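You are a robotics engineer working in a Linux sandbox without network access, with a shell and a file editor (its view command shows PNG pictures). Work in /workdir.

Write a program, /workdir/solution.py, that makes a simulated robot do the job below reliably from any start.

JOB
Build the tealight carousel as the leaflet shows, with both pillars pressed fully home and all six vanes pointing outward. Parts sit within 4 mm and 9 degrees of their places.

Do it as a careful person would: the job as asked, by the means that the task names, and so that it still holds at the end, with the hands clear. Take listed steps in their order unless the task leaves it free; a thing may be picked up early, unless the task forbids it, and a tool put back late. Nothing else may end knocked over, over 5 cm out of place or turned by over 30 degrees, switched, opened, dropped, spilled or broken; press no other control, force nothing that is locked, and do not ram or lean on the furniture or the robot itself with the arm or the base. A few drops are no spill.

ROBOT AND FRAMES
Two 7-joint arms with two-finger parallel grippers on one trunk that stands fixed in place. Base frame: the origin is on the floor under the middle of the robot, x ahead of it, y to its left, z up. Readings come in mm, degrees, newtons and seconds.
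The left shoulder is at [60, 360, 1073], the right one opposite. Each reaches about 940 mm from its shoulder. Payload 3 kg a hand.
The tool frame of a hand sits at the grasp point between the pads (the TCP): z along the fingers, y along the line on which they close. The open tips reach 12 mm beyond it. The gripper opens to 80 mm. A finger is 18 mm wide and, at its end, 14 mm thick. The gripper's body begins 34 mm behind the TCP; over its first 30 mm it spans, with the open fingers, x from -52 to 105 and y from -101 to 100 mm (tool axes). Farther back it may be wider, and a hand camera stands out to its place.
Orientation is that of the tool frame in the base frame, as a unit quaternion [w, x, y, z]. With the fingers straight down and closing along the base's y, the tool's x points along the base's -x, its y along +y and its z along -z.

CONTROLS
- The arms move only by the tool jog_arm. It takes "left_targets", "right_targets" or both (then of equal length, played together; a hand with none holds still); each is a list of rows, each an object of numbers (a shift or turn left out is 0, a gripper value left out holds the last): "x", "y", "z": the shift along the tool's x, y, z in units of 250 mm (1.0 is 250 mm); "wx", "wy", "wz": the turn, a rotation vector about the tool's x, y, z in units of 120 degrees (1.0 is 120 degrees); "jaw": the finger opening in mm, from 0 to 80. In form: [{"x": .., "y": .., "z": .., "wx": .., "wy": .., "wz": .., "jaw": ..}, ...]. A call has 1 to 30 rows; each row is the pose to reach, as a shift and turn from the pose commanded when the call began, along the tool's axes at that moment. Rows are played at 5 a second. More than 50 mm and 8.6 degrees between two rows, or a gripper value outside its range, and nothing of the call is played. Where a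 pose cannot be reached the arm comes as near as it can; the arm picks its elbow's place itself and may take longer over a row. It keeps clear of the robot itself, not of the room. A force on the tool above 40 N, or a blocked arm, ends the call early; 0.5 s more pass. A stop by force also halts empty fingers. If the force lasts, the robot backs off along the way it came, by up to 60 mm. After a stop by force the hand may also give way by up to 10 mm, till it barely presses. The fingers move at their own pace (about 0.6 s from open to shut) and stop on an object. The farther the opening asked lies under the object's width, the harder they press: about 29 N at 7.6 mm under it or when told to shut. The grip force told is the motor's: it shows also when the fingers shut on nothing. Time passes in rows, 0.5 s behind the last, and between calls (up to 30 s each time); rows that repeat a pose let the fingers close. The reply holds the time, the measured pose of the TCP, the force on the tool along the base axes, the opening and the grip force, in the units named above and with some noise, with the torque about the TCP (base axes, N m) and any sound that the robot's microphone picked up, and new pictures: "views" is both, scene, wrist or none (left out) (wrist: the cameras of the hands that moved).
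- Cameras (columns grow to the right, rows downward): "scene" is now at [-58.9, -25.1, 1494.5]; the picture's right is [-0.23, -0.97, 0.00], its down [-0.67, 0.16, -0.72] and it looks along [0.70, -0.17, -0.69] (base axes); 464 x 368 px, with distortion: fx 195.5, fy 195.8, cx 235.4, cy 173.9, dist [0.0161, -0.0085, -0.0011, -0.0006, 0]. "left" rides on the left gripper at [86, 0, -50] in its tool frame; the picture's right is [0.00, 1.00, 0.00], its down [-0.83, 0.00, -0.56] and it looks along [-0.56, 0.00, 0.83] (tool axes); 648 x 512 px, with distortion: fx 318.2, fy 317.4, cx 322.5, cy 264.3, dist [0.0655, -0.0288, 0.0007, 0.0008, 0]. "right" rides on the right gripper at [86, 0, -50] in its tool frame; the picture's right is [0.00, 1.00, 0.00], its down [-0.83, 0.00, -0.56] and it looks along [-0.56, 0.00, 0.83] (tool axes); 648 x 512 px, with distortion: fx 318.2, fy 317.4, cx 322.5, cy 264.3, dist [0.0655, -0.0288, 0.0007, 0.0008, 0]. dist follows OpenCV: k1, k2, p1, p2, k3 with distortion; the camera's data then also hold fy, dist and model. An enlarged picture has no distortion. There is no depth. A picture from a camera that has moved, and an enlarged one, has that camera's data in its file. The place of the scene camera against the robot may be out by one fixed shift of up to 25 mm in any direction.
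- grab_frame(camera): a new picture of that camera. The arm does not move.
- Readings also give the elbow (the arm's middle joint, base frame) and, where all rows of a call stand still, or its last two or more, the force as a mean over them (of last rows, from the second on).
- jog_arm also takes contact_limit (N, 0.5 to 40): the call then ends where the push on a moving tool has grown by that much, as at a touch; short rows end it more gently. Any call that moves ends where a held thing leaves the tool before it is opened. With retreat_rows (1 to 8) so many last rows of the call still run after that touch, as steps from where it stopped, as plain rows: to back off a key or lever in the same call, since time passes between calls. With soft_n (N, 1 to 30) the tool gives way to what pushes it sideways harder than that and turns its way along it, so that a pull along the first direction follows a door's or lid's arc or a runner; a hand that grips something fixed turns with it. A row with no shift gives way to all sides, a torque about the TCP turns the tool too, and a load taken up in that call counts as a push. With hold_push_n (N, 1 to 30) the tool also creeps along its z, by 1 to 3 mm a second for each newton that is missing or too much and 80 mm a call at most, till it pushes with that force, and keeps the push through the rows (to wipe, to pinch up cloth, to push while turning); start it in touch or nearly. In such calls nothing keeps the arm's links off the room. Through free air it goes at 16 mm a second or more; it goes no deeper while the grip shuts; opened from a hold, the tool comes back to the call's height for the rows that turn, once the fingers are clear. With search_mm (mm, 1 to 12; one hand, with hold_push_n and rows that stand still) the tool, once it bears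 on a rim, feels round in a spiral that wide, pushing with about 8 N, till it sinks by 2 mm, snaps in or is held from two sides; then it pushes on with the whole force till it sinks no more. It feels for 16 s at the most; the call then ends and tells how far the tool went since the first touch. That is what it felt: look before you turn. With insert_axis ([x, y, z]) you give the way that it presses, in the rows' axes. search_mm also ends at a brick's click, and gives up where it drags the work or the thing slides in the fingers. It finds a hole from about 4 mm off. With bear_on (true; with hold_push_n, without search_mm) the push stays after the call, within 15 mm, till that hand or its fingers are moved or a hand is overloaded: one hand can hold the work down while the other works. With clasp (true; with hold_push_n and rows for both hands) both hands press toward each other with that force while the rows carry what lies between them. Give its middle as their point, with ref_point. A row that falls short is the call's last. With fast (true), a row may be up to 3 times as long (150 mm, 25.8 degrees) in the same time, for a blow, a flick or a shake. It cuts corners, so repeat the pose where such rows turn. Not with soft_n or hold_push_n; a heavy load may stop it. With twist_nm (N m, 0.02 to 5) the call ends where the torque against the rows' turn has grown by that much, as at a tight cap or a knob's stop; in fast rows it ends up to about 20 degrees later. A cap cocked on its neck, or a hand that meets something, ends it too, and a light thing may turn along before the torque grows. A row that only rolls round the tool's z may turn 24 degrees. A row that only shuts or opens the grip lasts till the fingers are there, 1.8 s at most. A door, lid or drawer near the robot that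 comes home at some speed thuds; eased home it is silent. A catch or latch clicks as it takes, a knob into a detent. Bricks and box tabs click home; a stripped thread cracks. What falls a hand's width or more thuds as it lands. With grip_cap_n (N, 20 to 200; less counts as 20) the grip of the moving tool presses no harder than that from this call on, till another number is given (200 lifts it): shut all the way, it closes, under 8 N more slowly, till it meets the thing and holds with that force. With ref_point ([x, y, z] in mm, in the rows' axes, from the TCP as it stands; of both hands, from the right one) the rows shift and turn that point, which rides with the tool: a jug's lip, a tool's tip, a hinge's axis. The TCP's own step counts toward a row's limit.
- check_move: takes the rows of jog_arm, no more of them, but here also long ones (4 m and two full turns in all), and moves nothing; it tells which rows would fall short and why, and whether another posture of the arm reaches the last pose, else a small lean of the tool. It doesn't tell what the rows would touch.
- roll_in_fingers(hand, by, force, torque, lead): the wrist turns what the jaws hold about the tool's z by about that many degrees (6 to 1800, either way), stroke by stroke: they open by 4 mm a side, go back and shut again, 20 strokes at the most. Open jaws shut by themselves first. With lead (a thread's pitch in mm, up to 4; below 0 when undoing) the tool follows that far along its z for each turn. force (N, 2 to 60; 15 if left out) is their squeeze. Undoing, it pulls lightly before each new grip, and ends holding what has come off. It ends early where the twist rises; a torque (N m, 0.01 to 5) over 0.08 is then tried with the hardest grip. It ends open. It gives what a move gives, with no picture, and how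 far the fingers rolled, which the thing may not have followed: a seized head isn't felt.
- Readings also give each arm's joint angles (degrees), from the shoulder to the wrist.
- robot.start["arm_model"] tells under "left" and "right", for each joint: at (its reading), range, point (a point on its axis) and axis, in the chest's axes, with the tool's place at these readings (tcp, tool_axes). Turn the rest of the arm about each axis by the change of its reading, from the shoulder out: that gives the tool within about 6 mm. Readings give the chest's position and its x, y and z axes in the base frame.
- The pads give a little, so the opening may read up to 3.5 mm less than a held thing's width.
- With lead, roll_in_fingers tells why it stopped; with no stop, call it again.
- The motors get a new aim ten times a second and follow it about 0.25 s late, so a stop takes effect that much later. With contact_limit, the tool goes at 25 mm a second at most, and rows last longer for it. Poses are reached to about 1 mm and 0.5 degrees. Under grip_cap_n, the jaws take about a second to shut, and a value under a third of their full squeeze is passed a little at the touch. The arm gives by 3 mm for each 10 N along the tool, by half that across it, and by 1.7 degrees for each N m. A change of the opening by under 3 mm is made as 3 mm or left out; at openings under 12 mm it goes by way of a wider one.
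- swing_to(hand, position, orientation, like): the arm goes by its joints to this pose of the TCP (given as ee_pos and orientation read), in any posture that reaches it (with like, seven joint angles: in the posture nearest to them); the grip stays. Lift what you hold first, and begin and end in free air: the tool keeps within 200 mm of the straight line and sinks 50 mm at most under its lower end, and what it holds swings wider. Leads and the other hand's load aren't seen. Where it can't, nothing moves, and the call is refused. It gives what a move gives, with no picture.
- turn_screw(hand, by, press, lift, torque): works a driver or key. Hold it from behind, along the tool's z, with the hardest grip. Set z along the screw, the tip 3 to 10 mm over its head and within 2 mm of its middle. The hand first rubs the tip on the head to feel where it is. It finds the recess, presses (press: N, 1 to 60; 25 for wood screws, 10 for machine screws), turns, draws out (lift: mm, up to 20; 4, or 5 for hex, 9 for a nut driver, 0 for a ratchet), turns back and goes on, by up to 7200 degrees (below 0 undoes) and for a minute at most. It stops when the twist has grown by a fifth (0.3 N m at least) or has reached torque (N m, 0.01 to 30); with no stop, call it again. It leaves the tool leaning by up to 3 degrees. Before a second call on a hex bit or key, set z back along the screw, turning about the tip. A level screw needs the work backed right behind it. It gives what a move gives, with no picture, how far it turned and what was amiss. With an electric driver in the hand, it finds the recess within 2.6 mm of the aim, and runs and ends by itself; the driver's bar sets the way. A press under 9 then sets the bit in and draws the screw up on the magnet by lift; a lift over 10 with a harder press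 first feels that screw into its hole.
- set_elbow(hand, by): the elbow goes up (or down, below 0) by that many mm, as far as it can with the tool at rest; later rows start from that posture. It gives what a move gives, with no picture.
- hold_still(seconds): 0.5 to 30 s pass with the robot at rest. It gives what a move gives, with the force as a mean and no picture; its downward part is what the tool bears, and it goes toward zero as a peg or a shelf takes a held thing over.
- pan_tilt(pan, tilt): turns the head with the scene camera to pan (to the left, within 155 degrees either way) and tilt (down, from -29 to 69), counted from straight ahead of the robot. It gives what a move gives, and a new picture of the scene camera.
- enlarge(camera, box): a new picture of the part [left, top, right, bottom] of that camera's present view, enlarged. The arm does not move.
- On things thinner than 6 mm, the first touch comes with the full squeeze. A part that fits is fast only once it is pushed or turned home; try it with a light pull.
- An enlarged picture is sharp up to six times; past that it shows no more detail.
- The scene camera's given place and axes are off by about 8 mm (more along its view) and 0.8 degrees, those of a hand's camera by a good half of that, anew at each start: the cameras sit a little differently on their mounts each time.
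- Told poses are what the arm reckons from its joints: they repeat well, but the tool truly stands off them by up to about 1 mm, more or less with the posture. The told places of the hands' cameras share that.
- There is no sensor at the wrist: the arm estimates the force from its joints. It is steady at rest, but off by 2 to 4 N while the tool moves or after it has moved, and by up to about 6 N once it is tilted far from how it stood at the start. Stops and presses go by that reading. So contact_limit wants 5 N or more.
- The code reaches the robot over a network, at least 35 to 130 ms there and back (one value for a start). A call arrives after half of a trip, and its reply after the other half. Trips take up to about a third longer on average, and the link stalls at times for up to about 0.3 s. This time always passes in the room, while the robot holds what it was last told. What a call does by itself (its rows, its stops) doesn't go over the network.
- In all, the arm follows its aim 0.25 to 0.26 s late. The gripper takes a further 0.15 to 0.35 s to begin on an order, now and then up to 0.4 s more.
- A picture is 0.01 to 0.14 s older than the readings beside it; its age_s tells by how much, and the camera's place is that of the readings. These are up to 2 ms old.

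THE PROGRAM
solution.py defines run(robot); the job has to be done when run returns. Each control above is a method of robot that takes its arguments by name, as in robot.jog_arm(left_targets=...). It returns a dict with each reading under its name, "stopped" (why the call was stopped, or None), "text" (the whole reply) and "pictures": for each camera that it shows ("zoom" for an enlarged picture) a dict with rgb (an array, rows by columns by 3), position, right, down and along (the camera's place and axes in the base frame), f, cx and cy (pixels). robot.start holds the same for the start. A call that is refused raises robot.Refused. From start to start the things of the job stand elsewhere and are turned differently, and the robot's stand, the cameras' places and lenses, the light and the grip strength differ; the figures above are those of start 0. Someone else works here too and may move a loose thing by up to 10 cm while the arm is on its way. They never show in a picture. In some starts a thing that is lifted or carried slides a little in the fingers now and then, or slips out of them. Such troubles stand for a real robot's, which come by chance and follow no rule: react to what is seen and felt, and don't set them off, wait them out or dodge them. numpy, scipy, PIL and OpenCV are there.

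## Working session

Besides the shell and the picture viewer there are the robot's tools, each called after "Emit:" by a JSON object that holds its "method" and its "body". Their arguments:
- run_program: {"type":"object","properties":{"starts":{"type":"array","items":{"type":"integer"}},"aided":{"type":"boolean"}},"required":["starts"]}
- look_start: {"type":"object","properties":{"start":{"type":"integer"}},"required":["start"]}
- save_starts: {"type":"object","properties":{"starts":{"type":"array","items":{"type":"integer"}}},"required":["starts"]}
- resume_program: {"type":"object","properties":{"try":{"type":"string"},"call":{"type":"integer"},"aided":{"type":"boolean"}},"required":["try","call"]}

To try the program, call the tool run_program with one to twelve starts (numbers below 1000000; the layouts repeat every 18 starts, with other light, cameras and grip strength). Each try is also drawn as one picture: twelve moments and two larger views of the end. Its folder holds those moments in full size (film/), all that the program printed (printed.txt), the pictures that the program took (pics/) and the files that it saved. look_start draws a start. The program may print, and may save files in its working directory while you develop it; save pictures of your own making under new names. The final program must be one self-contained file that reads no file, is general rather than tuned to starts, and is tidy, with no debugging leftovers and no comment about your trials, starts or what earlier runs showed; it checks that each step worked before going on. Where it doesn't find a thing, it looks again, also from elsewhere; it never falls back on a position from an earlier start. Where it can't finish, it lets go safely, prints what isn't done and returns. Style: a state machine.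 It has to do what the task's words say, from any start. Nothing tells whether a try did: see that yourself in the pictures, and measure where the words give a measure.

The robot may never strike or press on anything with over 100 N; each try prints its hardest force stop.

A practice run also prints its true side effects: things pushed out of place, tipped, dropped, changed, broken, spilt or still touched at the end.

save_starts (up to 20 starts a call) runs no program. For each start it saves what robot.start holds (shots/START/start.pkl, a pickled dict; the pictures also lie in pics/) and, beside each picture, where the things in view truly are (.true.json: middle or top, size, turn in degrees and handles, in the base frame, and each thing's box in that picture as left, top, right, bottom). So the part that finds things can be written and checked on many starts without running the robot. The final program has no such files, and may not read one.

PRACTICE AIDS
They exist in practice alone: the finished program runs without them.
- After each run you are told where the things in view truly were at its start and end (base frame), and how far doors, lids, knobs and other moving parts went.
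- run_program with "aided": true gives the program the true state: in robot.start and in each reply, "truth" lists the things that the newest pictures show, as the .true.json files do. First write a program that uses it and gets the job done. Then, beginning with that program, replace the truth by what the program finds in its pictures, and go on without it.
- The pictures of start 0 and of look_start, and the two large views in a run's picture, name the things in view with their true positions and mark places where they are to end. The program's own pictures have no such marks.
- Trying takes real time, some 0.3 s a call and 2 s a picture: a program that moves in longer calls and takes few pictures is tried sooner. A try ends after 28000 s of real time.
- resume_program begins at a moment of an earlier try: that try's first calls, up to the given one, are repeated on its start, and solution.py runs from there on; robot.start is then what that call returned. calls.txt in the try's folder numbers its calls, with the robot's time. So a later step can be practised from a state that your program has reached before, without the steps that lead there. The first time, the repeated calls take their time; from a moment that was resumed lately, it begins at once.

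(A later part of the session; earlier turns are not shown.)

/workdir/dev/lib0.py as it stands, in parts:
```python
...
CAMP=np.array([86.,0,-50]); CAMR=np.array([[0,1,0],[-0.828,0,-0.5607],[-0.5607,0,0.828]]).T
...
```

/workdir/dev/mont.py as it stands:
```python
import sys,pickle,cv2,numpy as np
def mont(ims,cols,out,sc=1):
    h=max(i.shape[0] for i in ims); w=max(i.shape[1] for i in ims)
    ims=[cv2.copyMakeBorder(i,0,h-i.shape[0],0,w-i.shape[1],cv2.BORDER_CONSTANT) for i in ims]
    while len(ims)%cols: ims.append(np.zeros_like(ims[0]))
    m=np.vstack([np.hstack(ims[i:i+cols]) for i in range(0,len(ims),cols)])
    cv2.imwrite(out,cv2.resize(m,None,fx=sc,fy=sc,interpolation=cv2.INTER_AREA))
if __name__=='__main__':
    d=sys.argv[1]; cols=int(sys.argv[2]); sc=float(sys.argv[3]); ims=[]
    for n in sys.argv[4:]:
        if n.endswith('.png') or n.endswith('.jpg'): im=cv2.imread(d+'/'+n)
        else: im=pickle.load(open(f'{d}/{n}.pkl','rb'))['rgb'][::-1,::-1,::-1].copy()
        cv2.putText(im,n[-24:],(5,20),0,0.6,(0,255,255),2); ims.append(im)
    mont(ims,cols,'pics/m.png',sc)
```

Emit:
{"method": "run_program", "body": {"starts": [9,10,11,12,13,14,15,16,17]}}

```text
start 9: the program ran to its end; ended at 40 s after 31 calls; force stops 0; side effects: none; picture: runs/007_start9/film.png
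truly, at the start (base frame, mm): carousel base middle [773.0, -239.0, 755.0], turned -86.0 degrees; scented tealight middle [583.0, -80.0, 748.0], turned 107.0 degrees; scented tealight middle [728.0, 55.0, 748.0], turned -107.0 degrees; scented tealight middle [658.0, -91.0, 748.0], turned 43.0 degrees; scented tealight middle [641.0, 41.0, 748.0], turned 74.0 degrees; finial middle [741.0, -102.0, 753.0], turned -99.0 degrees; fir tree middle [621.0, 139.0, 772.0], turned 17.0 degrees; finial middle [784.0, -376.0, 753.0], turned 65.0 degrees; fir tree middle [608.0, -18.0, 772.0], turned 158.0 degrees; turntable middle [869.0, -110.0, 833.0], turned -31.0 degrees; cross beam middle [587.0, -206.0, 745.0], turned -94.0 degrees; rotor hub middle [881.0, 68.0, 760.0], turned 156.0 degrees; vane middle [830.0, -583.0, 750.0], turned -35.0 degrees; vane middle [672.0, -453.0, 764.0], turned -90.0 degrees; vane middle [562.0, -321.0, 750.0], turned 74.0 degrees; vane middle [776.0, -453.0, 764.0], turned -90.0 degrees
truly, at the end (base frame, mm): carousel base middle [773.0, -239.0, 755.0], turned -86.0 degrees; scented tealight middle [583.0, -80.0, 748.0], turned 107.0 degrees; scented tealight middle [728.0, 55.0, 748.0], turned -107.0 degrees; scented tealight middle [658.0, -91.0, 748.0], turned 43.0 degrees; scented tealight middle [641.0, 41.0, 748.0], turned 74.0 degrees; finial middle [741.0, -102.0, 753.0], turned -99.0 degrees; fir tree middle [621.0, 139.0, 772.0], turned 17.0 degrees; finial middle [784.0, -376.0, 753.0], turned 65.0 degrees; fir tree middle [608.0, -18.0, 772.0], turned 158.0 degrees; turntable middle [869.0, -110.0, 833.0], turned -31.0 degrees; cross beam middle [587.0, -206.0, 745.0], turned -94.0 degrees; rotor hub middle [881.0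, 68.0, 760.0], turned 156.0 degrees; vane middle [830.0, -583.0, 750.0], turned -35.0 degrees; vane middle [672.0, -453.0, 764.0], turned -90.0 degrees; vane middle [562.0, -321.0, 750.0], turned 74.0 degrees; vane middle [776.0, -453.0, 764.0], turned -90.0 degrees
move right [ 770. -230. 1050.] err [1.  0.7 1.6] 0.6 None

start 10: the program ran to its end; ended at 41 s after 31 calls; force stops 0; side effects: none; picture: runs/007_start10/film.png
truly, at the start (base frame, mm): carousel base middle [800.0, -245.0, 755.0], turned -90.0 degrees; scented tealight middle [835.0, -92.0, 748.0], turned -179.0 degrees; scented tealight middle [610.0, -64.0, 748.0], turned 151.0 degrees; scented tealight middle [732.0, 81.0, 748.0], turned -6.0 degrees; scented tealight middle [594.0, -370.0, 748.0], turned 10.0 degrees; finial middle [773.0, -368.0, 753.0], turned 64.0 degrees; fir tree middle [672.0, -98.0, 772.0], turned 117.0 degrees; finial middle [714.0, -375.0, 753.0], turned 80.0 degrees; fir tree middle [812.0, 47.0, 772.0], turned -4.0 degrees; turntable middle [931.0, 49.0, 845.0], turned 15.0 degrees; cross beam middle [638.0, -236.0, 745.0], turned -101.0 degrees; rotor hub middle [644.0, 71.0, 760.0], turned -20.0 degrees; vane middle [618.0, -572.0, 750.0], turned -119.0 degrees; vane middle [672.0, -453.0, 764.0], turned -90.0 degrees; vane middle [724.0, -453.0, 764.0], turned -90.0 degrees; vane middle [776.0, -453.0, 764.0], turned -90.0 degrees
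truly, at the end (base frame, mm): carousel base middle [800.0, -245.0, 755.0], turned -90.0 degrees; scented tealight middle [835.0, -92.0, 748.0], turned -179.0 degrees; scented tealight middle [610.0, -64.0, 748.0], turned 151.0 degrees; scented tealight middle [732.0, 81.0, 748.0], turned -6.0 degrees; scented tealight middle [594.0, -370.0, 748.0], turned 10.0 degrees; finial middle [773.0, -368.0, 753.0], turned 64.0 degrees; fir tree middle [672.0, -98.0, 772.0], turned 117.0 degrees; finial middle [714.0, -375.0, 753.0], turned 80.0 degrees; fir tree middle [812.0, 47.0, 772.0], turned -4.0 degrees; turntable middle [931.0, 49.0, 845.0], turned 15.0 degrees; cross beam middle [638.0, -236.0, 745.0], turned -101.0 degrees; rotor hub middle [644.0, 71.0, 760.0], turned -20.0 degrees; vane middle [618.0, -572.0, 750.0], turned -119.0 degrees; vane middle [672.0, -453.0, 764.0], turned -90.0 degrees; vane middle [724.0, -453.0, 764.0], turned -90.0 degrees; vane middle [776.0, -453.0, 764.0], turned -90.0 degrees

start 11: the program ran to its end; ended at 39 s after 31 calls; force stops 0; side effects: none; picture: runs/007_start11/film.png
truly, at the start (base frame, mm): carousel base middle [800.0, -245.0, 755.0], turned -90.0 degrees; scented tealight middle [656.0, -325.0, 748.0], turned 38.0 degrees; scented tealight middle [573.0, -52.0, 748.0], turned -157.0 degrees; scented tealight middle [881.0, 82.0, 748.0], turned 137.0 degrees; scented tealight middle [658.0, -172.0, 748.0], turned -80.0 degrees; finial middle [555.0, -321.0, 753.0], turned 18.0 degrees; fir tree middle [642.0, 74.0, 772.0], turned -165.0 degrees; finial middle [810.0, -378.0, 753.0], turned 3.0 degrees; fir tree middle [638.0, -54.0, 772.0], turned 97.0 degrees; turntable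 middle [865.0, -25.0, 848.0], turned -90.0 degrees; cross beam middle [600.0, -245.0, 745.0], turned -90.0 degrees; rotor hub middle [709.0, -97.0, 760.0], turned -179.0 degrees; vane middle [602.0, -505.0, 750.0], turned -108.0 degrees; vane middle [756.0, -579.0, 750.0], turned 3.0 degrees; vane middle [724.0, -453.0, 764.0], turned -90.0 degrees; vane middle [776.0, -453.0, 764.0], turned -90.0 degrees
truly, at the end (base frame, mm): carousel base middle [800.0, -245.0, 755.0], turned -90.0 degrees; scented tealight middle [656.0, -325.0, 748.0], turned 38.0 degrees; scented tealight middle [573.0, -52.0, 748.0], turned -157.0 degrees; scented tealight middle [881.0, 82.0, 748.0], turned 137.0 degrees; scented tealight middle [658.0, -172.0, 748.0], turned -80.0 degrees; finial middle [555.0, -321.0, 753.0], turned 18.0 degrees; fir tree middle [642.0, 74.0, 772.0], turned -165.0 degrees; finial middle [810.0, -378.0, 753.0], turned 3.0 degrees; fir tree middle [638.0, -54.0, 772.0], turned 97.0 degrees; turntable middle [865.0, -25.0, 848.0], turned -90.0 degrees; cross beam middle [600.0, -245.0, 745.0], turned -90.0 degrees; rotor hub middle [709.0, -97.0, 760.0], turned -179.0 degrees; vane middle [602.0, -505.0, 750.0], turned -108.0 degrees; vane middle [756.0, -579.0, 750.0], turned 3.0 degrees; vane middle [724.0, -453.0, 764.0], turned -90.0 degrees; vane middle [776.0, -453.0, 764.0], turned -90.0 degrees

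start 12: the program ran to its end; ended at 39 s after 31 calls; force stops 0; side effects: none; picture: runs/007_start12/film.png
truly, at the start (base frame, mm): carousel base middle [823.0, -162.0, 755.0], turned -90.0 degrees; scented tealight middle [625.0, -18.0, 748.0], turned -69.0 degrees; scented tealight middle [769.0, -23.0, 748.0], turned -171.0 degrees; scented tealight middle [580.0, 137.0, 748.0], turned -23.0 degrees; scented tealight middle [668.0, -125.0, 748.0], turned -79.0 degrees; finial middle [617.0, -525.0, 753.0], turned 46.0 degrees; fir tree middle [609.0, 41.0, 772.0], turned -90.0 degrees; finial middle [729.0, -297.0, 753.0], turned 176.0 degrees; fir tree middle [777.0, 67.0, 772.0], turned -14.0 degrees; turntable middle [930.0, 140.0, 833.0], turned -100.0 degrees; cross beam middle [589.0, -196.0, 745.0], turned -85.0 degrees; rotor hub middle [662.0, 108.0, 760.0], turned 92.0 degrees; vane middle [620.0, -403.0, 764.0], turned -90.0 degrees; vane middle [672.0, -403.0, 764.0], turned -90.0 degrees; vane middle [724.0, -403.0, 764.0], turned -90.0 degrees; vane middle [571.0, -281.0, 750.0], turned 74.0 degrees
truly, at the end (base frame, mm): carousel base middle [823.0, -162.0, 755.0], turned -90.0 degrees; scented tealight middle [625.0, -18.0, 748.0], turned -69.0 degrees; scented tealight middle [769.0, -23.0, 748.0], turned -171.0 degrees; scented tealight middle [580.0, 137.0, 748.0], turned -23.0 degrees; scented tealight middle [668.0, -125.0, 748.0], turned -79.0 degrees; finial middle [617.0, -525.0, 753.0], turned 46.0 degrees; fir tree middle [609.0, 41.0, 772.0], turned -90.0 degrees; finial middle [729.0, -297.0, 753.0], turned 176.0 degrees; fir tree middle [777.0, 67.0, 772.0], turned -14.0 degrees; turntable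 middle [930.0, 140.0, 833.0], turned -100.0 degrees; cross beam middle [589.0, -196.0, 745.0], turned -85.0 degrees; rotor hub middle [662.0, 108.0, 760.0], turned 92.0 degrees; vane middle [620.0, -403.0, 764.0], turned -90.0 degrees; vane middle [672.0, -403.0, 764.0], turned -90.0 degrees; vane middle [724.0, -403.0, 764.0], turned -90.0 degrees; vane middle [571.0, -281.0, 750.0], turned 74.0 degrees

start 13: the program ran to its end; ended at 44 s after 31 calls; force stops 0; side effects: none; picture: runs/007_start13/film.png
truly, at the start (base frame, mm): carousel base middle [818.0, -218.0, 755.0], turned -96.0 degrees; scented tealight middle [598.0, -107.0, 748.0], turned -83.0 degrees; scented tealight middle [794.0, 80.0, 748.0], turned 162.0 degrees; scented tealight middle [670.0, -89.0, 748.0], turned -172.0 degrees; scented tealight middle [658.0, -203.0, 748.0], turned -73.0 degrees; finial middle [683.0, -542.0, 753.0], turned -70.0 degrees; fir tree middle [851.0, -62.0, 772.0], turned 42.0 degrees; finial middle [649.0, -146.0, 753.0], turned -48.0 degrees; fir tree middle [675.0, 43.0, 772.0], turned 128.0 degrees; turntable middle [898.0, 42.0, 845.0], turned 147.0 degrees; cross beam middle [604.0, -240.0, 745.0], turned -88.0 degrees; rotor hub middle [587.0, -17.0, 760.0], turned 72.0 degrees; vane middle [629.0, -326.0, 750.0], turned -171.0 degrees; vane middle [672.0, -453.0, 764.0], turned -90.0 degrees; vane middle [724.0, -453.0, 764.0], turned -90.0 degrees; vane middle [776.0, -453.0, 764.0], turned -90.0 degrees
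truly, at the end (base frame, mm): carousel base middle [818.0, -218.0, 755.0], turned -96.0 degrees; scented tealight middle [598.0, -107.0, 748.0], turned -83.0 degrees; scented tealight middle [794.0, 80.0, 748.0], turned 162.0 degrees; scented tealight middle [670.0, -89.0, 748.0], turned -172.0 degrees; scented tealight middle [658.0, -203.0, 748.0], turned -73.0 degrees; finial middle [683.0, -542.0, 753.0], turned -70.0 degrees; fir tree middle [851.0, -62.0, 772.0], turned 42.0 degrees; finial middle [649.0, -146.0, 753.0], turned -48.0 degrees; fir tree middle [675.0, 43.0, 772.0], turned 128.0 degrees; turntable middle [898.0, 42.0, 845.0], turned 147.0 degrees; cross beam middle [604.0, -240.0, 745.0], turned -88.0 degrees; rotor hub middle [587.0, -17.0, 760.0], turned 72.0 degrees; vane middle [629.0, -326.0, 750.0], turned -171.0 degrees; vane middle [672.0, -453.0, 764.0], turned -90.0 degrees; vane middle [724.0, -453.0, 764.0], turned -90.0 degrees; vane middle [776.0, -453.0, 764.0], turned -90.0 degrees

start 14: the program ran to its end; ended at 40 s after 31 calls; force stops 0; side effects: none; picture: runs/007_start14/film.png
truly, at the start (base frame, mm): carousel base middle [803.0, -246.0, 755.0], turned -91.0 degrees; scented tealight middle [615.0, -95.0, 748.0], turned -92.0 degrees; scented tealight middle [761.0, 59.0, 748.0], turned -125.0 degrees; scented tealight middle [595.0, 120.0, 748.0], turned -81.0 degrees; scented tealight middle [707.0, -88.0, 748.0], turned -120.0 degrees; finial middle [780.0, -114.0, 753.0], turned 4.0 degrees; fir tree middle [689.0, 41.0, 772.0], turned 147.0 degrees; finial middle [568.0, -404.0, 753.0], turned -131.0 degrees; fir tree middle [686.0, 105.0, 772.0], turned 63.0 degrees; turntable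 middle [865.0, -25.0, 848.0], turned -90.0 degrees; cross beam middle [628.0, -239.0, 745.0], turned -78.0 degrees; rotor hub middle [618.0, 15.0, 760.0], turned -95.0 degrees; vane middle [620.0, -454.0, 764.0], turned -90.0 degrees; vane middle [672.0, -454.0, 764.0], turned -90.0 degrees; vane middle [724.0, -454.0, 764.0], turned -90.0 degrees; vane middle [819.0, -526.0, 750.0], turned -101.0 degrees
truly, at the end (base frame, mm): carousel base middle [803.0, -246.0, 755.0], turned -91.0 degrees; scented tealight middle [615.0, -95.0, 748.0], turned -92.0 degrees; scented tealight middle [761.0, 59.0, 748.0], turned -125.0 degrees; scented tealight middle [595.0, 120.0, 748.0], turned -81.0 degrees; scented tealight middle [707.0, -88.0, 748.0], turned -120.0 degrees; finial middle [780.0, -114.0, 753.0], turned 4.0 degrees; fir tree middle [689.0, 41.0, 772.0], turned 147.0 degrees; finial middle [568.0, -404.0, 753.0], turned -131.0 degrees; fir tree middle [686.0, 105.0, 772.0], turned 63.0 degrees; turntable middle [865.0, -25.0, 848.0], turned -90.0 degrees; cross beam middle [628.0, -239.0, 745.0], turned -78.0 degrees; rotor hub middle [618.0, 15.0, 760.0], turned -95.0 degrees; vane middle [620.0, -454.0, 764.0], turned -90.0 degrees; vane middle [672.0, -454.0, 764.0], turned -90.0 degrees; vane middle [724.0, -454.0, 764.0], turned -90.0 degrees; vane middle [819.0, -526.0, 750.0], turned -101.0 degrees

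start 15: the program ran to its end; ended at 41 s after 31 calls; force stops 0; side effects: none; picture: runs/007_start15/film.png
truly, at the start (base frame, mm): carousel base middle [808.0, -218.0, 755.0], turned -88.0 degrees; scented tealight middle [619.0, 86.0, 748.0], turned -29.0 degrees; scented tealight middle [779.0, -33.0, 748.0], turned 10.0 degrees; scented tealight middle [867.0, -24.0, 748.0], turned 40.0 degrees; scented tealight middle [654.0, -184.0, 748.0], turned -96.0 degrees; finial middle [771.0, 86.0, 753.0], turned 121.0 degrees; fir tree middle [679.0, -36.0, 772.0], turned 111.0 degrees; finial middle [664.0, -315.0, 753.0], turned 73.0 degrees; fir tree middle [741.0, 139.0, 772.0], turned 12.0 degrees; turntable middle [879.0, 115.0, 845.0], turned -70.0 degrees; cross beam middle [603.0, -166.0, 745.0], turned -88.0 degrees; rotor hub middle [609.0, -3.0, 760.0], turned -160.0 degrees; vane middle [608.0, -482.0, 750.0], turned 67.0 degrees; vane middle [658.0, -440.0, 750.0], turned -105.0 degrees; vane middle [561.0, -156.0, 750.0], turned 63.0 degrees; vane middle [577.0, -266.0, 750.0], turned 59.0 degrees
truly, at the end (base frame, mm): carousel base middle [808.0, -218.0, 755.0], turned -88.0 degrees; scented tealight middle [619.0, 86.0, 748.0], turned -29.0 degrees; scented tealight middle [779.0, -33.0, 748.0], turned 10.0 degrees; scented tealight middle [867.0, -24.0, 748.0], turned 40.0 degrees; scented tealight middle [654.0, -184.0, 748.0], turned -96.0 degrees; finial middle [771.0, 86.0, 753.0], turned 121.0 degrees; fir tree middle [679.0, -36.0, 772.0], turned 111.0 degrees; finial middle [664.0, -315.0, 753.0], turned 73.0 degrees; fir tree middle [741.0, 139.0, 772.0], turned 12.0 degrees; turntable middle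 [879.0, 115.0, 845.0], turned -70.0 degrees; cross beam middle [603.0, -166.0, 745.0], turned -88.0 degrees; rotor hub middle [609.0, -3.0, 760.0], turned -160.0 degrees; vane middle [608.0, -482.0, 750.0], turned 67.0 degrees; vane middle [658.0, -440.0, 750.0], turned -105.0 degrees; vane middle [561.0, -156.0, 750.0], turned 63.0 degrees; vane middle [577.0, -266.0, 750.0], turned 59.0 degrees
move left [ 640.  180. 1040.] err [-0.6  1.6  2.1] 0.1 None

start 16: the program ran to its end; ended at 42 s after 31 calls; force stops 0; side effects: none; picture: runs/007_start16/film.png
truly, at the start (base frame, mm): carousel base middle [806.0, -274.0, 755.0], turned -89.0 degrees; scented tealight middle [591.0, -89.0, 748.0], turned 21.0 degrees; scented tealight middle [775.0, -116.0, 748.0], turned -105.0 degrees; scented tealight middle [718.0, 80.0, 748.0], turned -65.0 degrees; scented tealight middle [689.0, -124.0, 748.0], turned -167.0 degrees; finial middle [630.0, -8.0, 753.0], turned 128.0 degrees; fir tree middle [568.0, 6.0, 772.0], turned -14.0 degrees; finial middle [674.0, -474.0, 753.0], turned 87.0 degrees; fir tree middle [811.0, 72.0, 772.0], turned 109.0 degrees; turntable middle [865.0, -25.0, 848.0], turned -90.0 degrees; cross beam middle [588.0, -254.0, 745.0], turned -84.0 degrees; rotor hub middle [603.0, 75.0, 760.0], turned 87.0 degrees; vane middle [674.0, -220.0, 750.0], turned 69.0 degrees; vane middle [565.0, -324.0, 750.0], turned 86.0 degrees; vane middle [611.0, -492.0, 750.0], turned 100.0 degrees; vane middle [776.0, -454.0, 764.0], turned -90.0 degrees
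truly, at the end (base frame, mm): carousel base middle [806.0, -274.0, 755.0], turned -89.0 degrees; scented tealight middle [591.0, -89.0, 748.0], turned 21.0 degrees; scented tealight middle [775.0, -116.0, 748.0], turned -105.0 degrees; scented tealight middle [718.0, 80.0, 748.0], turned -65.0 degrees; scented tealight middle [689.0, -124.0, 748.0], turned -167.0 degrees; finial middle [630.0, -8.0, 753.0], turned 128.0 degrees; fir tree middle [568.0, 6.0, 772.0], turned -14.0 degrees; finial middle [674.0, -474.0, 753.0], turned 87.0 degrees; fir tree middle [811.0, 72.0, 772.0], turned 109.0 degrees; turntable middle [865.0, -25.0, 848.0], turned -90.0 degrees; cross beam middle [588.0, -254.0, 745.0], turned -84.0 degrees; rotor hub middle [603.0, 75.0, 760.0], turned 87.0 degrees; vane middle [674.0, -220.0, 750.0], turned 69.0 degrees; vane middle [565.0, -324.0, 750.0], turned 86.0 degrees; vane middle [611.0, -492.0, 750.0], turned 100.0 degrees; vane middle [776.0, -454.0, 764.0], turned -90.0 degrees

start 17: the program ran to its end; ended at 40 s after 31 calls; force stops 0; side effects: none; picture: runs/007_start17/film.png
truly, at the start (base frame, mm): carousel base middle [800.0, -245.0, 755.0], turned -90.0 degrees; scented tealight middle [577.0, -72.0, 748.0], turned -80.0 degrees; scented tealight middle [819.0, -106.0, 748.0], turned -96.0 degrees; scented tealight middle [642.0, -243.0, 748.0], turned 169.0 degrees; scented tealight middle [688.0, -109.0, 748.0], turned 175.0 degrees; finial middle [605.0, -9.0, 753.0], turned 164.0 degrees; fir tree middle [888.0, -60.0, 772.0], turned -145.0 degrees; finial middle [721.0, -573.0, 753.0], turned -169.0 degrees; fir tree middle [688.0, 75.0, 772.0], turned 37.0 degrees; turntable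 middle [790.0, 60.0, 845.0], turned -49.0 degrees; cross beam middle [584.0, -208.0, 745.0], turned -95.0 degrees; rotor hub middle [585.0, 93.0, 760.0], turned 57.0 degrees; vane middle [582.0, -362.0, 750.0], turned 82.0 degrees; vane middle [672.0, -453.0, 764.0], turned -90.0 degrees; vane middle [724.0, -453.0, 764.0], turned -90.0 degrees; vane middle [712.0, -369.0, 750.0], turned 163.0 degrees
truly, at the end (base frame, mm): carousel base middle [800.0, -245.0, 755.0], turned -90.0 degrees; scented tealight middle [577.0, -72.0, 748.0], turned -80.0 degrees; scented tealight middle [819.0, -106.0, 748.0], turned -96.0 degrees; scented tealight middle [642.0, -243.0, 748.0], turned 169.0 degrees; scented tealight middle [688.0, -109.0, 748.0], turned 175.0 degrees; finial middle [605.0, -9.0, 753.0], turned 164.0 degrees; fir tree middle [888.0, -60.0, 772.0], turned -145.0 degrees; finial middle [721.0, -573.0, 753.0], turned -169.0 degrees; fir tree middle [688.0, 75.0, 772.0], turned 37.0 degrees; turntable middle [790.0, 60.0, 845.0], turned -49.0 degrees; cross beam middle [584.0, -208.0, 745.0], turned -95.0 degrees; rotor hub middle [585.0, 93.0, 760.0], turned 57.0 degrees; vane middle [582.0, -362.0, 750.0], turned 82.0 degrees; vane middle [672.0, -453.0, 764.0], turned -90.0 degrees; vane middle [724.0, -453.0, 764.0], turned -90.0 degrees; vane middle [712.0, -369.0, 750.0], turned 163.0 degrees
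```

```bash
cd /workdir; mkdir -p surv; for s in $(seq 0 17); do d=$(ls -d runs/00[67]_start$s); ln -sfn ../$d surv/$s; done; python3 dev/mont.py surv 3 0.75 9/s0 9/s1 9/s2 9/s3 9/s4 9/s5 9/s6 9/s7 9/s8
```

```text
(no output)
```

View /workdir/pics/m.png

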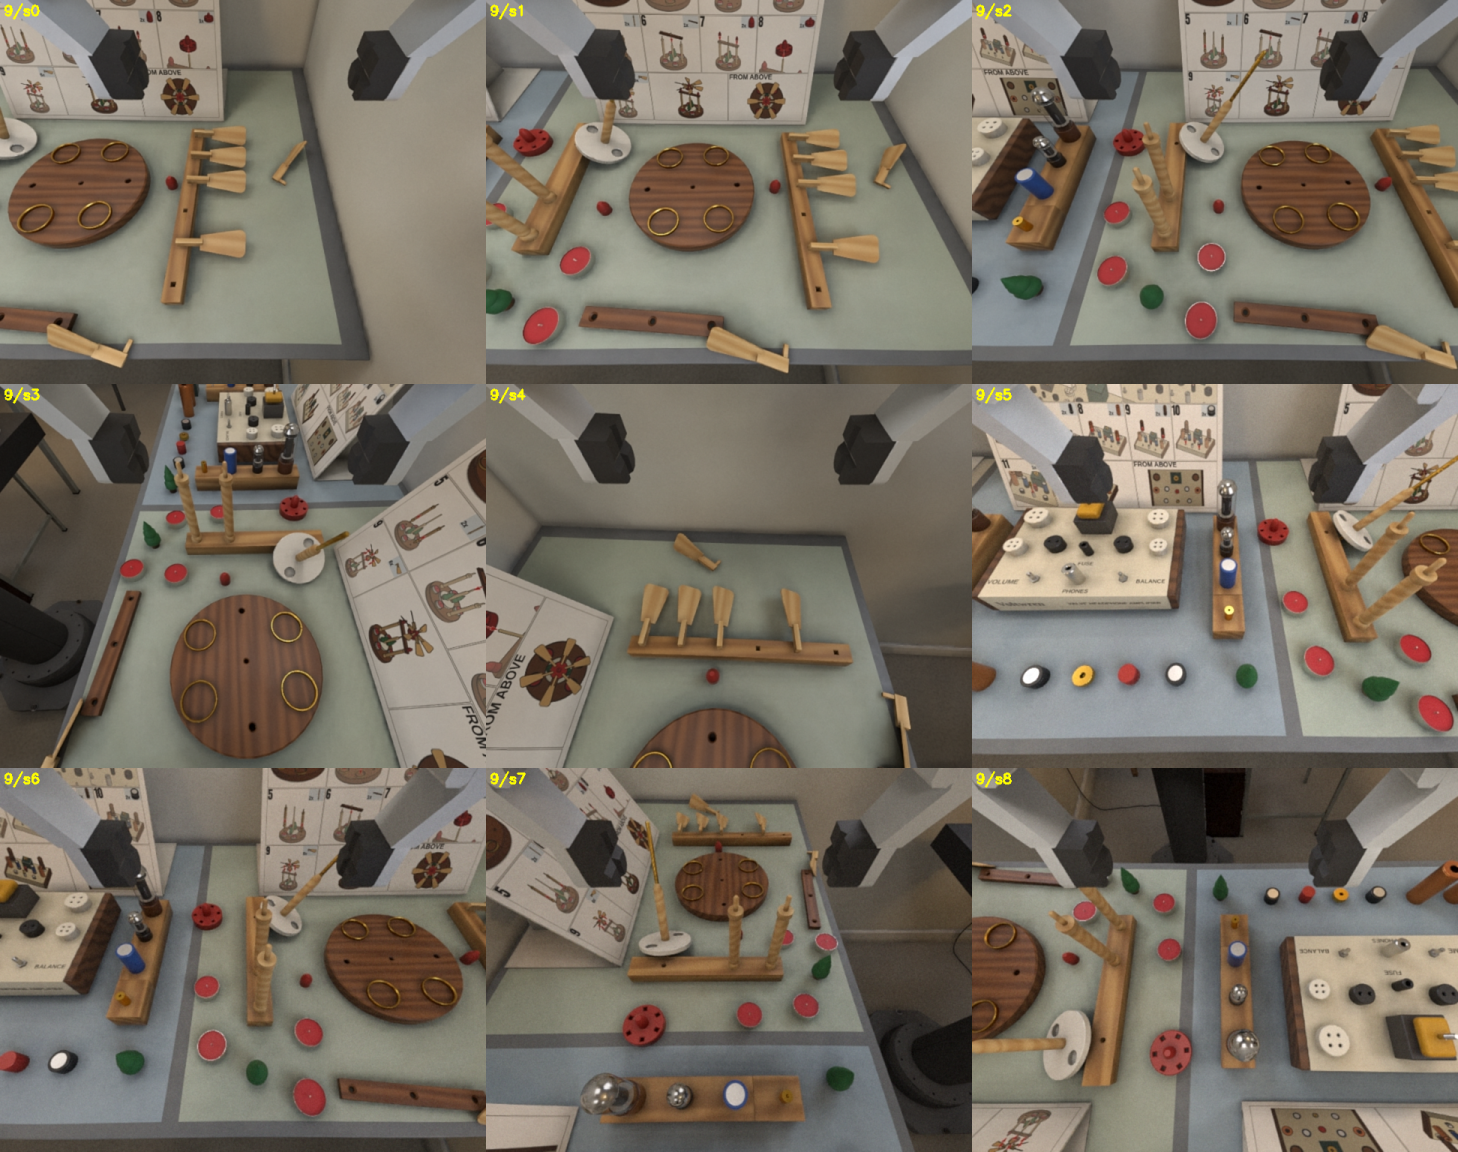

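```bash
cd /workdir; python3 dev/mont.py surv 5 0.48 $(for s in $(seq 0 17); do echo $s/s8; done); cp pics/m.png pics/m0.png;  python3 dev/mont.py surv 5 0.48 $(for s in $(seq 0 17); do echo $s/s0; done)
```

```text
(no output)
```

View /workdir/pics/m0.png

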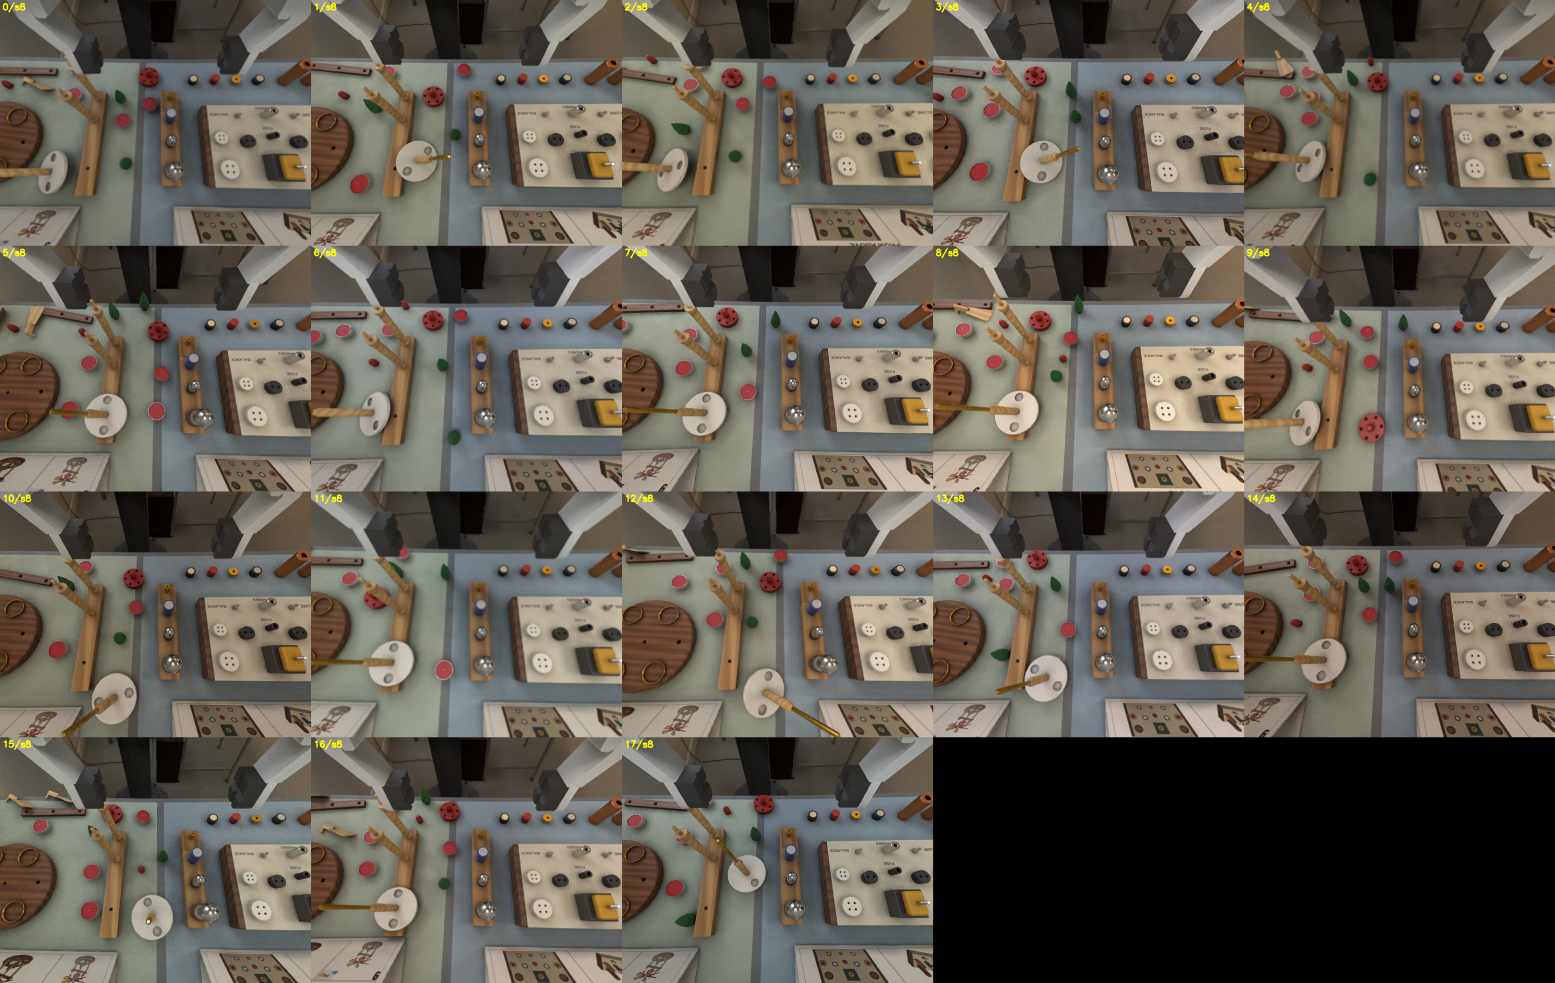

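View /workdir/pics/m.png

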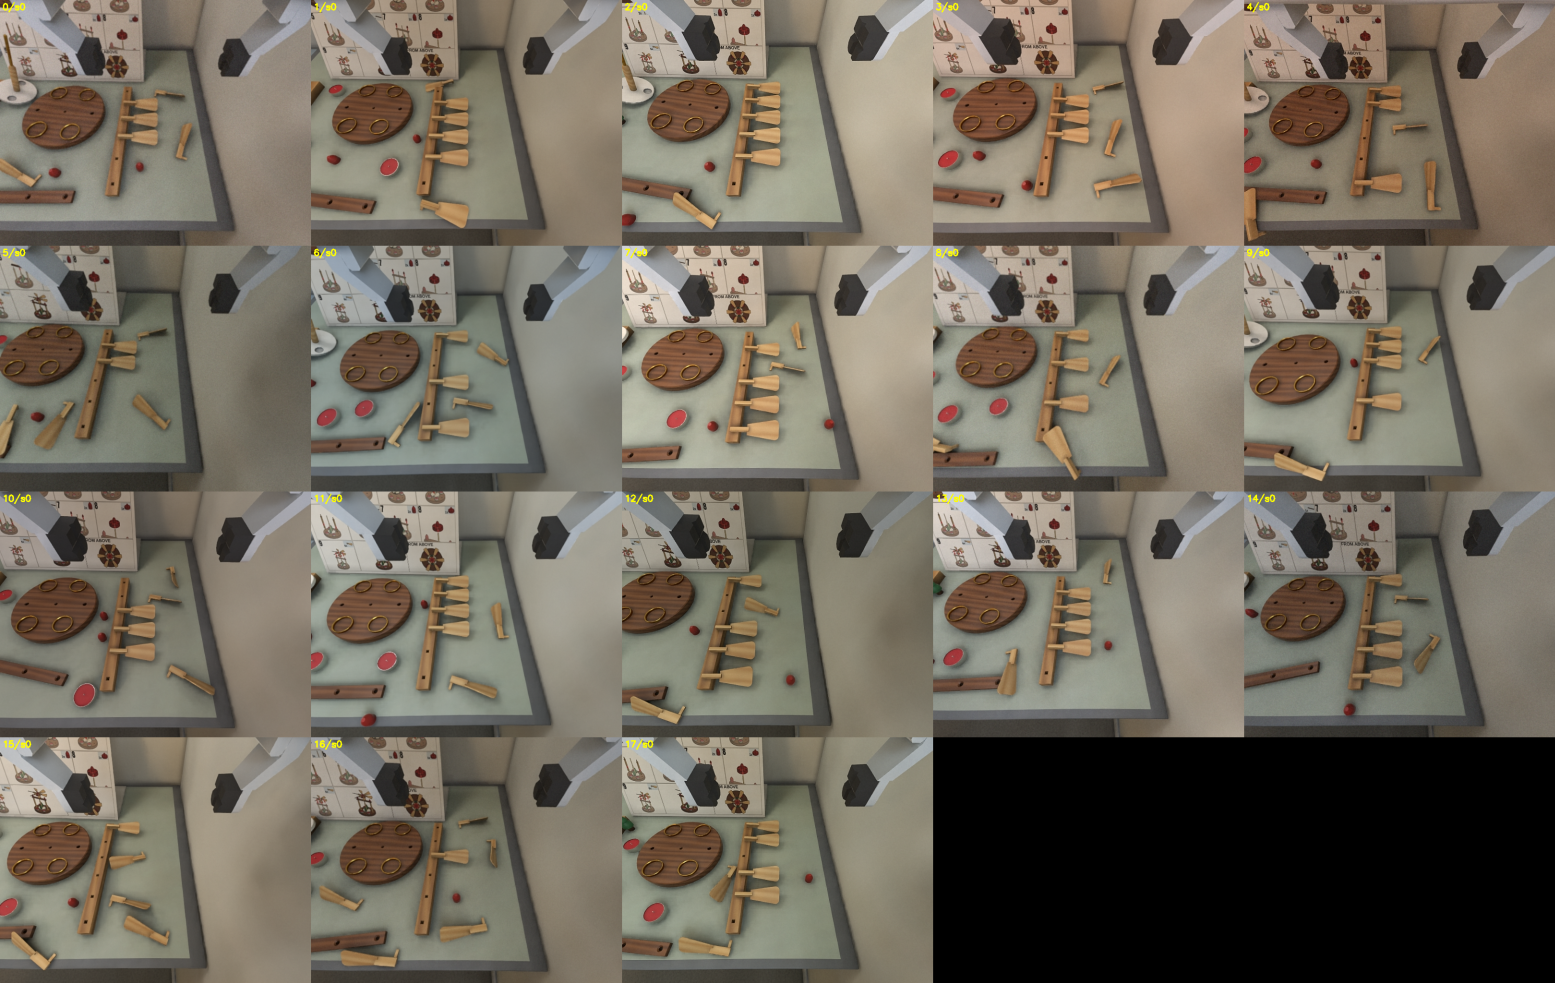

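```bash
cd /workdir; cat > dev/meas.py <<'E'
import sys; sys.path.insert(0,'/workdir/dev')
from lib0 import *; from mont import mont
CAMR=Rot.from_matrix(CAMR).as_matrix()
DX={'right':np.array([4.049, 2.329, -7.294, -0.255, -0.121, -0.647]),'left':np.zeros(6)}
def load(n): return pickle.load(open('/workdir/'+n+'.pkl','rb'))
def cam(p,dx=None):
    dx=DX[p['hand']] if dx is None else dx
    e,E=p['ee']; R=np.c_[p['right'],p['down'],p['along']]; c=e+E@CAMP+R@dx[:3]
    return c,R@Rot.from_rotvec(dx[3:6],degrees=True).as_matrix()
def proj(p,P,dx=None):
    c,R=cam(p,dx); v=(P-c)@R; x=v[...,:2]/v[...,2:]
    if 'dist' in p:
        r2=(x*x).sum(-1,keepdims=True); x=x*(1+p['dist'][0]*r2+p['dist'][1]*r2*r2); return x*[p['f'],p['fy']]+[p['cx'],p['cy']]
    return x*p['f']+[p['cx'],p['cy']]
def rect(p,o,u,v,ur,vr,sc,grid=5,gain=1.3):
    a=np.arange(ur[0],ur[1],1/sc); b=np.arange(vr[1],vr[0],-1/sc)
    P=np.array(o,float)+a[None,:,None]*np.array(u,float)+b[:,None,None]*np.array(v,float)
    q=proj(p,P).astype('f4'); im=cv2.remap(p['rgb'][...,::-1].copy(),q[...,0],q[...,1],cv2.INTER_CUBIC)
    im=np.clip(im*gain,0,255).astype('u1'); ov=im.copy()
    for x in np.arange(np.ceil(ur[0]/grid)*grid,ur[1],grid):
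        X=int(round((x-ur[0])*sc)); cv2.line(ov,(X,0),(X,im.shape[0]),(255,255,0),1)
        if x%(2*grid)==0: cv2.putText(im,'%g'%x,(X+2,12),0,0.4,(0,255,255),1);cv2.putText(ov,'%g'%x,(X+2,12),0,0.4,(0,255,255),1)
    for y in np.arange(np.ceil(vr[0]/grid)*grid,vr[1],grid):
        Y=int(round((vr[1]-y)*sc)); cv2.line(ov,(0,Y),(im.shape[1],Y),(255,255,0),1)
        if y%(2*grid)==0: cv2.putText(im,'%g'%y,(2,Y-2),0,0.4,(0,255,255),1);cv2.putText(ov,'%g'%y,(2,Y-2),0,0.4,(0,255,255),1)
    return cv2.addWeighted(im,0.7,ov,0.3,0)
def side(p,o,ur,vr,sc,grid=5):
    c,_=cam(p); d=np.array(o,float)-c; d[2]=0; d/=np.linalg.norm(d)
    return rect(p,o,[d[1],-d[0],0],[0,0,1],ur,vr,sc,grid)
E
cat > dev/bal.py <<'E'
from meas import *
from scipy.optimize import least_squares
V=[load(f'runs/005_start0/hub{i}') for i in range(9)]
# silhouette of the red hub against circles
def circ(c,r,z,n=360):
    a=np.linspace(0,2*np.pi,n,endpoint=False); return np.c_[c[0]+r*np.cos(a),c[1]+r*np.sin(a),np.full(n,z)]
C=[]
for p in V:
    im=cv2.GaussianBlur(p['rgb'].astype('f4'),(0,0),1.2); a=np.log(im[...,0]+3)-np.log(im[...,1]+3)
    m=(a>0.55).astype('u1'); n,l,st,c=cv2.connectedComponentsWithStats(m); j=1+st[1:,4].argmax()
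    cs=max(cv2.findContours((l==j).astype('u1'),cv2.RETR_EXTERNAL,cv2.CHAIN_APPROX_NONE)[0],key=len)[:,0].astype(float)
    C.append(cs)
A=np.radians(np.arange(0,360,6)); N=np.c_[np.cos(A),np.sin(A)]
def res(x):
    o=[]
    for p,cs in zip(V,C):
        P=np.vstack([circ(x,x[3],x[2]),circ(x,x[3],x[2]+x[4]-0.7),circ(x,x[3]-0.7,x[2]+x[4]),circ(x,x[5],x[2]+40),circ(x,8,x[2]+33)])
        u=proj(p,P,x[6:]); o.append(((u@N.T).max(0)-(cs@N.T).max(0))*260/p['f'])
    return np.concatenate(o)
r=least_squares(res,np.r_[615,105,740,28.5,14,4,np.zeros(6)],loss='cauchy',f_scale=0.3)
print(r.x.round(3).tolist(),np.median(abs(r.fun.reshape(9,-1)),1).round(2))
E
cd dev; python3 bal.py
```

```text
[614.468, 105.347, 740.994, 28.722, 13.967, 1.339, 3.978, 2.259, -5.319, 0.317, -0.181, 0.733] [0.09 0.1  0.18 0.24 0.09 0.13 0.11 0.12 0.06]
```

```bash
cd /workdir/dev; sed -i "s/'left':np.zeros(6)/'left':np.array([3.978, 2.259, -5.319, 0.317, -0.181, 0.733])/" meas.py; cat > t2.py <<'E'
from meas import *
ims=[]
for n,ax in (('hand0',0),('hand2',1),('hand6',1)):
    p=load('runs/005_start0/'+n); e,E=p['other']; print(n,p['qo'],p['jaw'])
    ims.append(rect(p,e,E[:,ax],-E[:,2],(-130,130),(-20,290),2,10,1.2))
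for n,ax in (('fing0',0),('fing2',1),('fing4',1)):
    p=load('runs/005_start0/'+n); e,E=p['other']
    ims.append(rect(p,e,E[:,ax],-E[:,2],(-65,65),(-20,75),4,5,1.5))
cv2.imwrite('../pics/m.png',np.vstack([np.hstack(ims[:3]),np.hstack(ims[3:])]))
E
python3 t2.py
```

```text
hand0 [7.2, 1.1, 10.7, 128.4, -0.3, 50.6, 18.0] 80.0
hand2 [6.4, 1.2, 11.4, 128.3, -0.3, 50.8, -72.1] 80.0
hand6 [8.4, 1.1, 9.4, 128.3, -0.1, 50.7, 107.8] 30.0
```

View /workdir/pics/m.png

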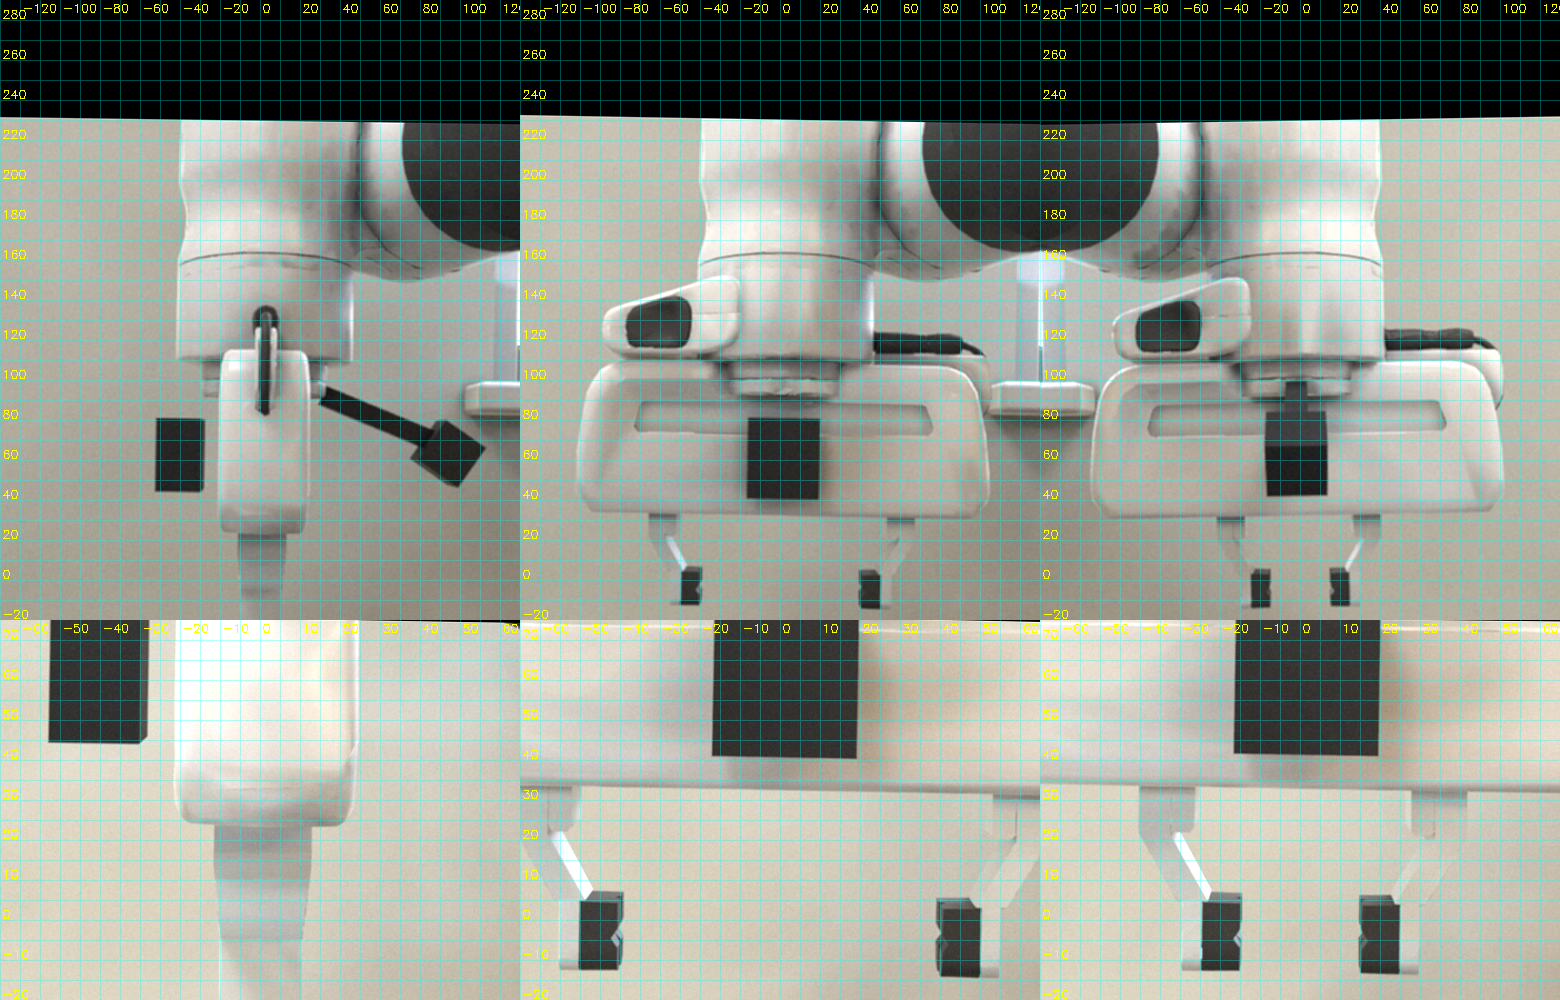

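```bash
cd /workdir/dev; cat > t2.py <<'E'
from meas import *
L=lambda n:load('runs/004_start0/'+n)
ims=[side(L('tree'),[688,31,740],(-20,20),(-5,70),8),side(L('hub'),[614.5,105.3,740],(-32,32),(-15,60),8),
 side(L('fin2'),[646,-279,740],(-15,15),(-10,65),8),side(L('tea'),[593,-102,740],(-25,25),(-15,60),8)]
a=np.hstack(ims)
ims=[side(L('pil'),[700,-25,740],(-30,30),(0,240),2.5,10),side(L('pil1'),[700,-25,740],(-20,20),(10,85),8),side(L('pil2'),[700,-25,740],(-20,20),(165,240),8),rect(L('hub2'),[614.5,105.3,754.5],[0,-1,0],[1,0,0],(-35,35),(-37.5,37.5),8)]
b=np.hstack(ims)
mont([a,b],1,'../pics/m.png')
E
python3 t2.py
```

```text
(no output)
```

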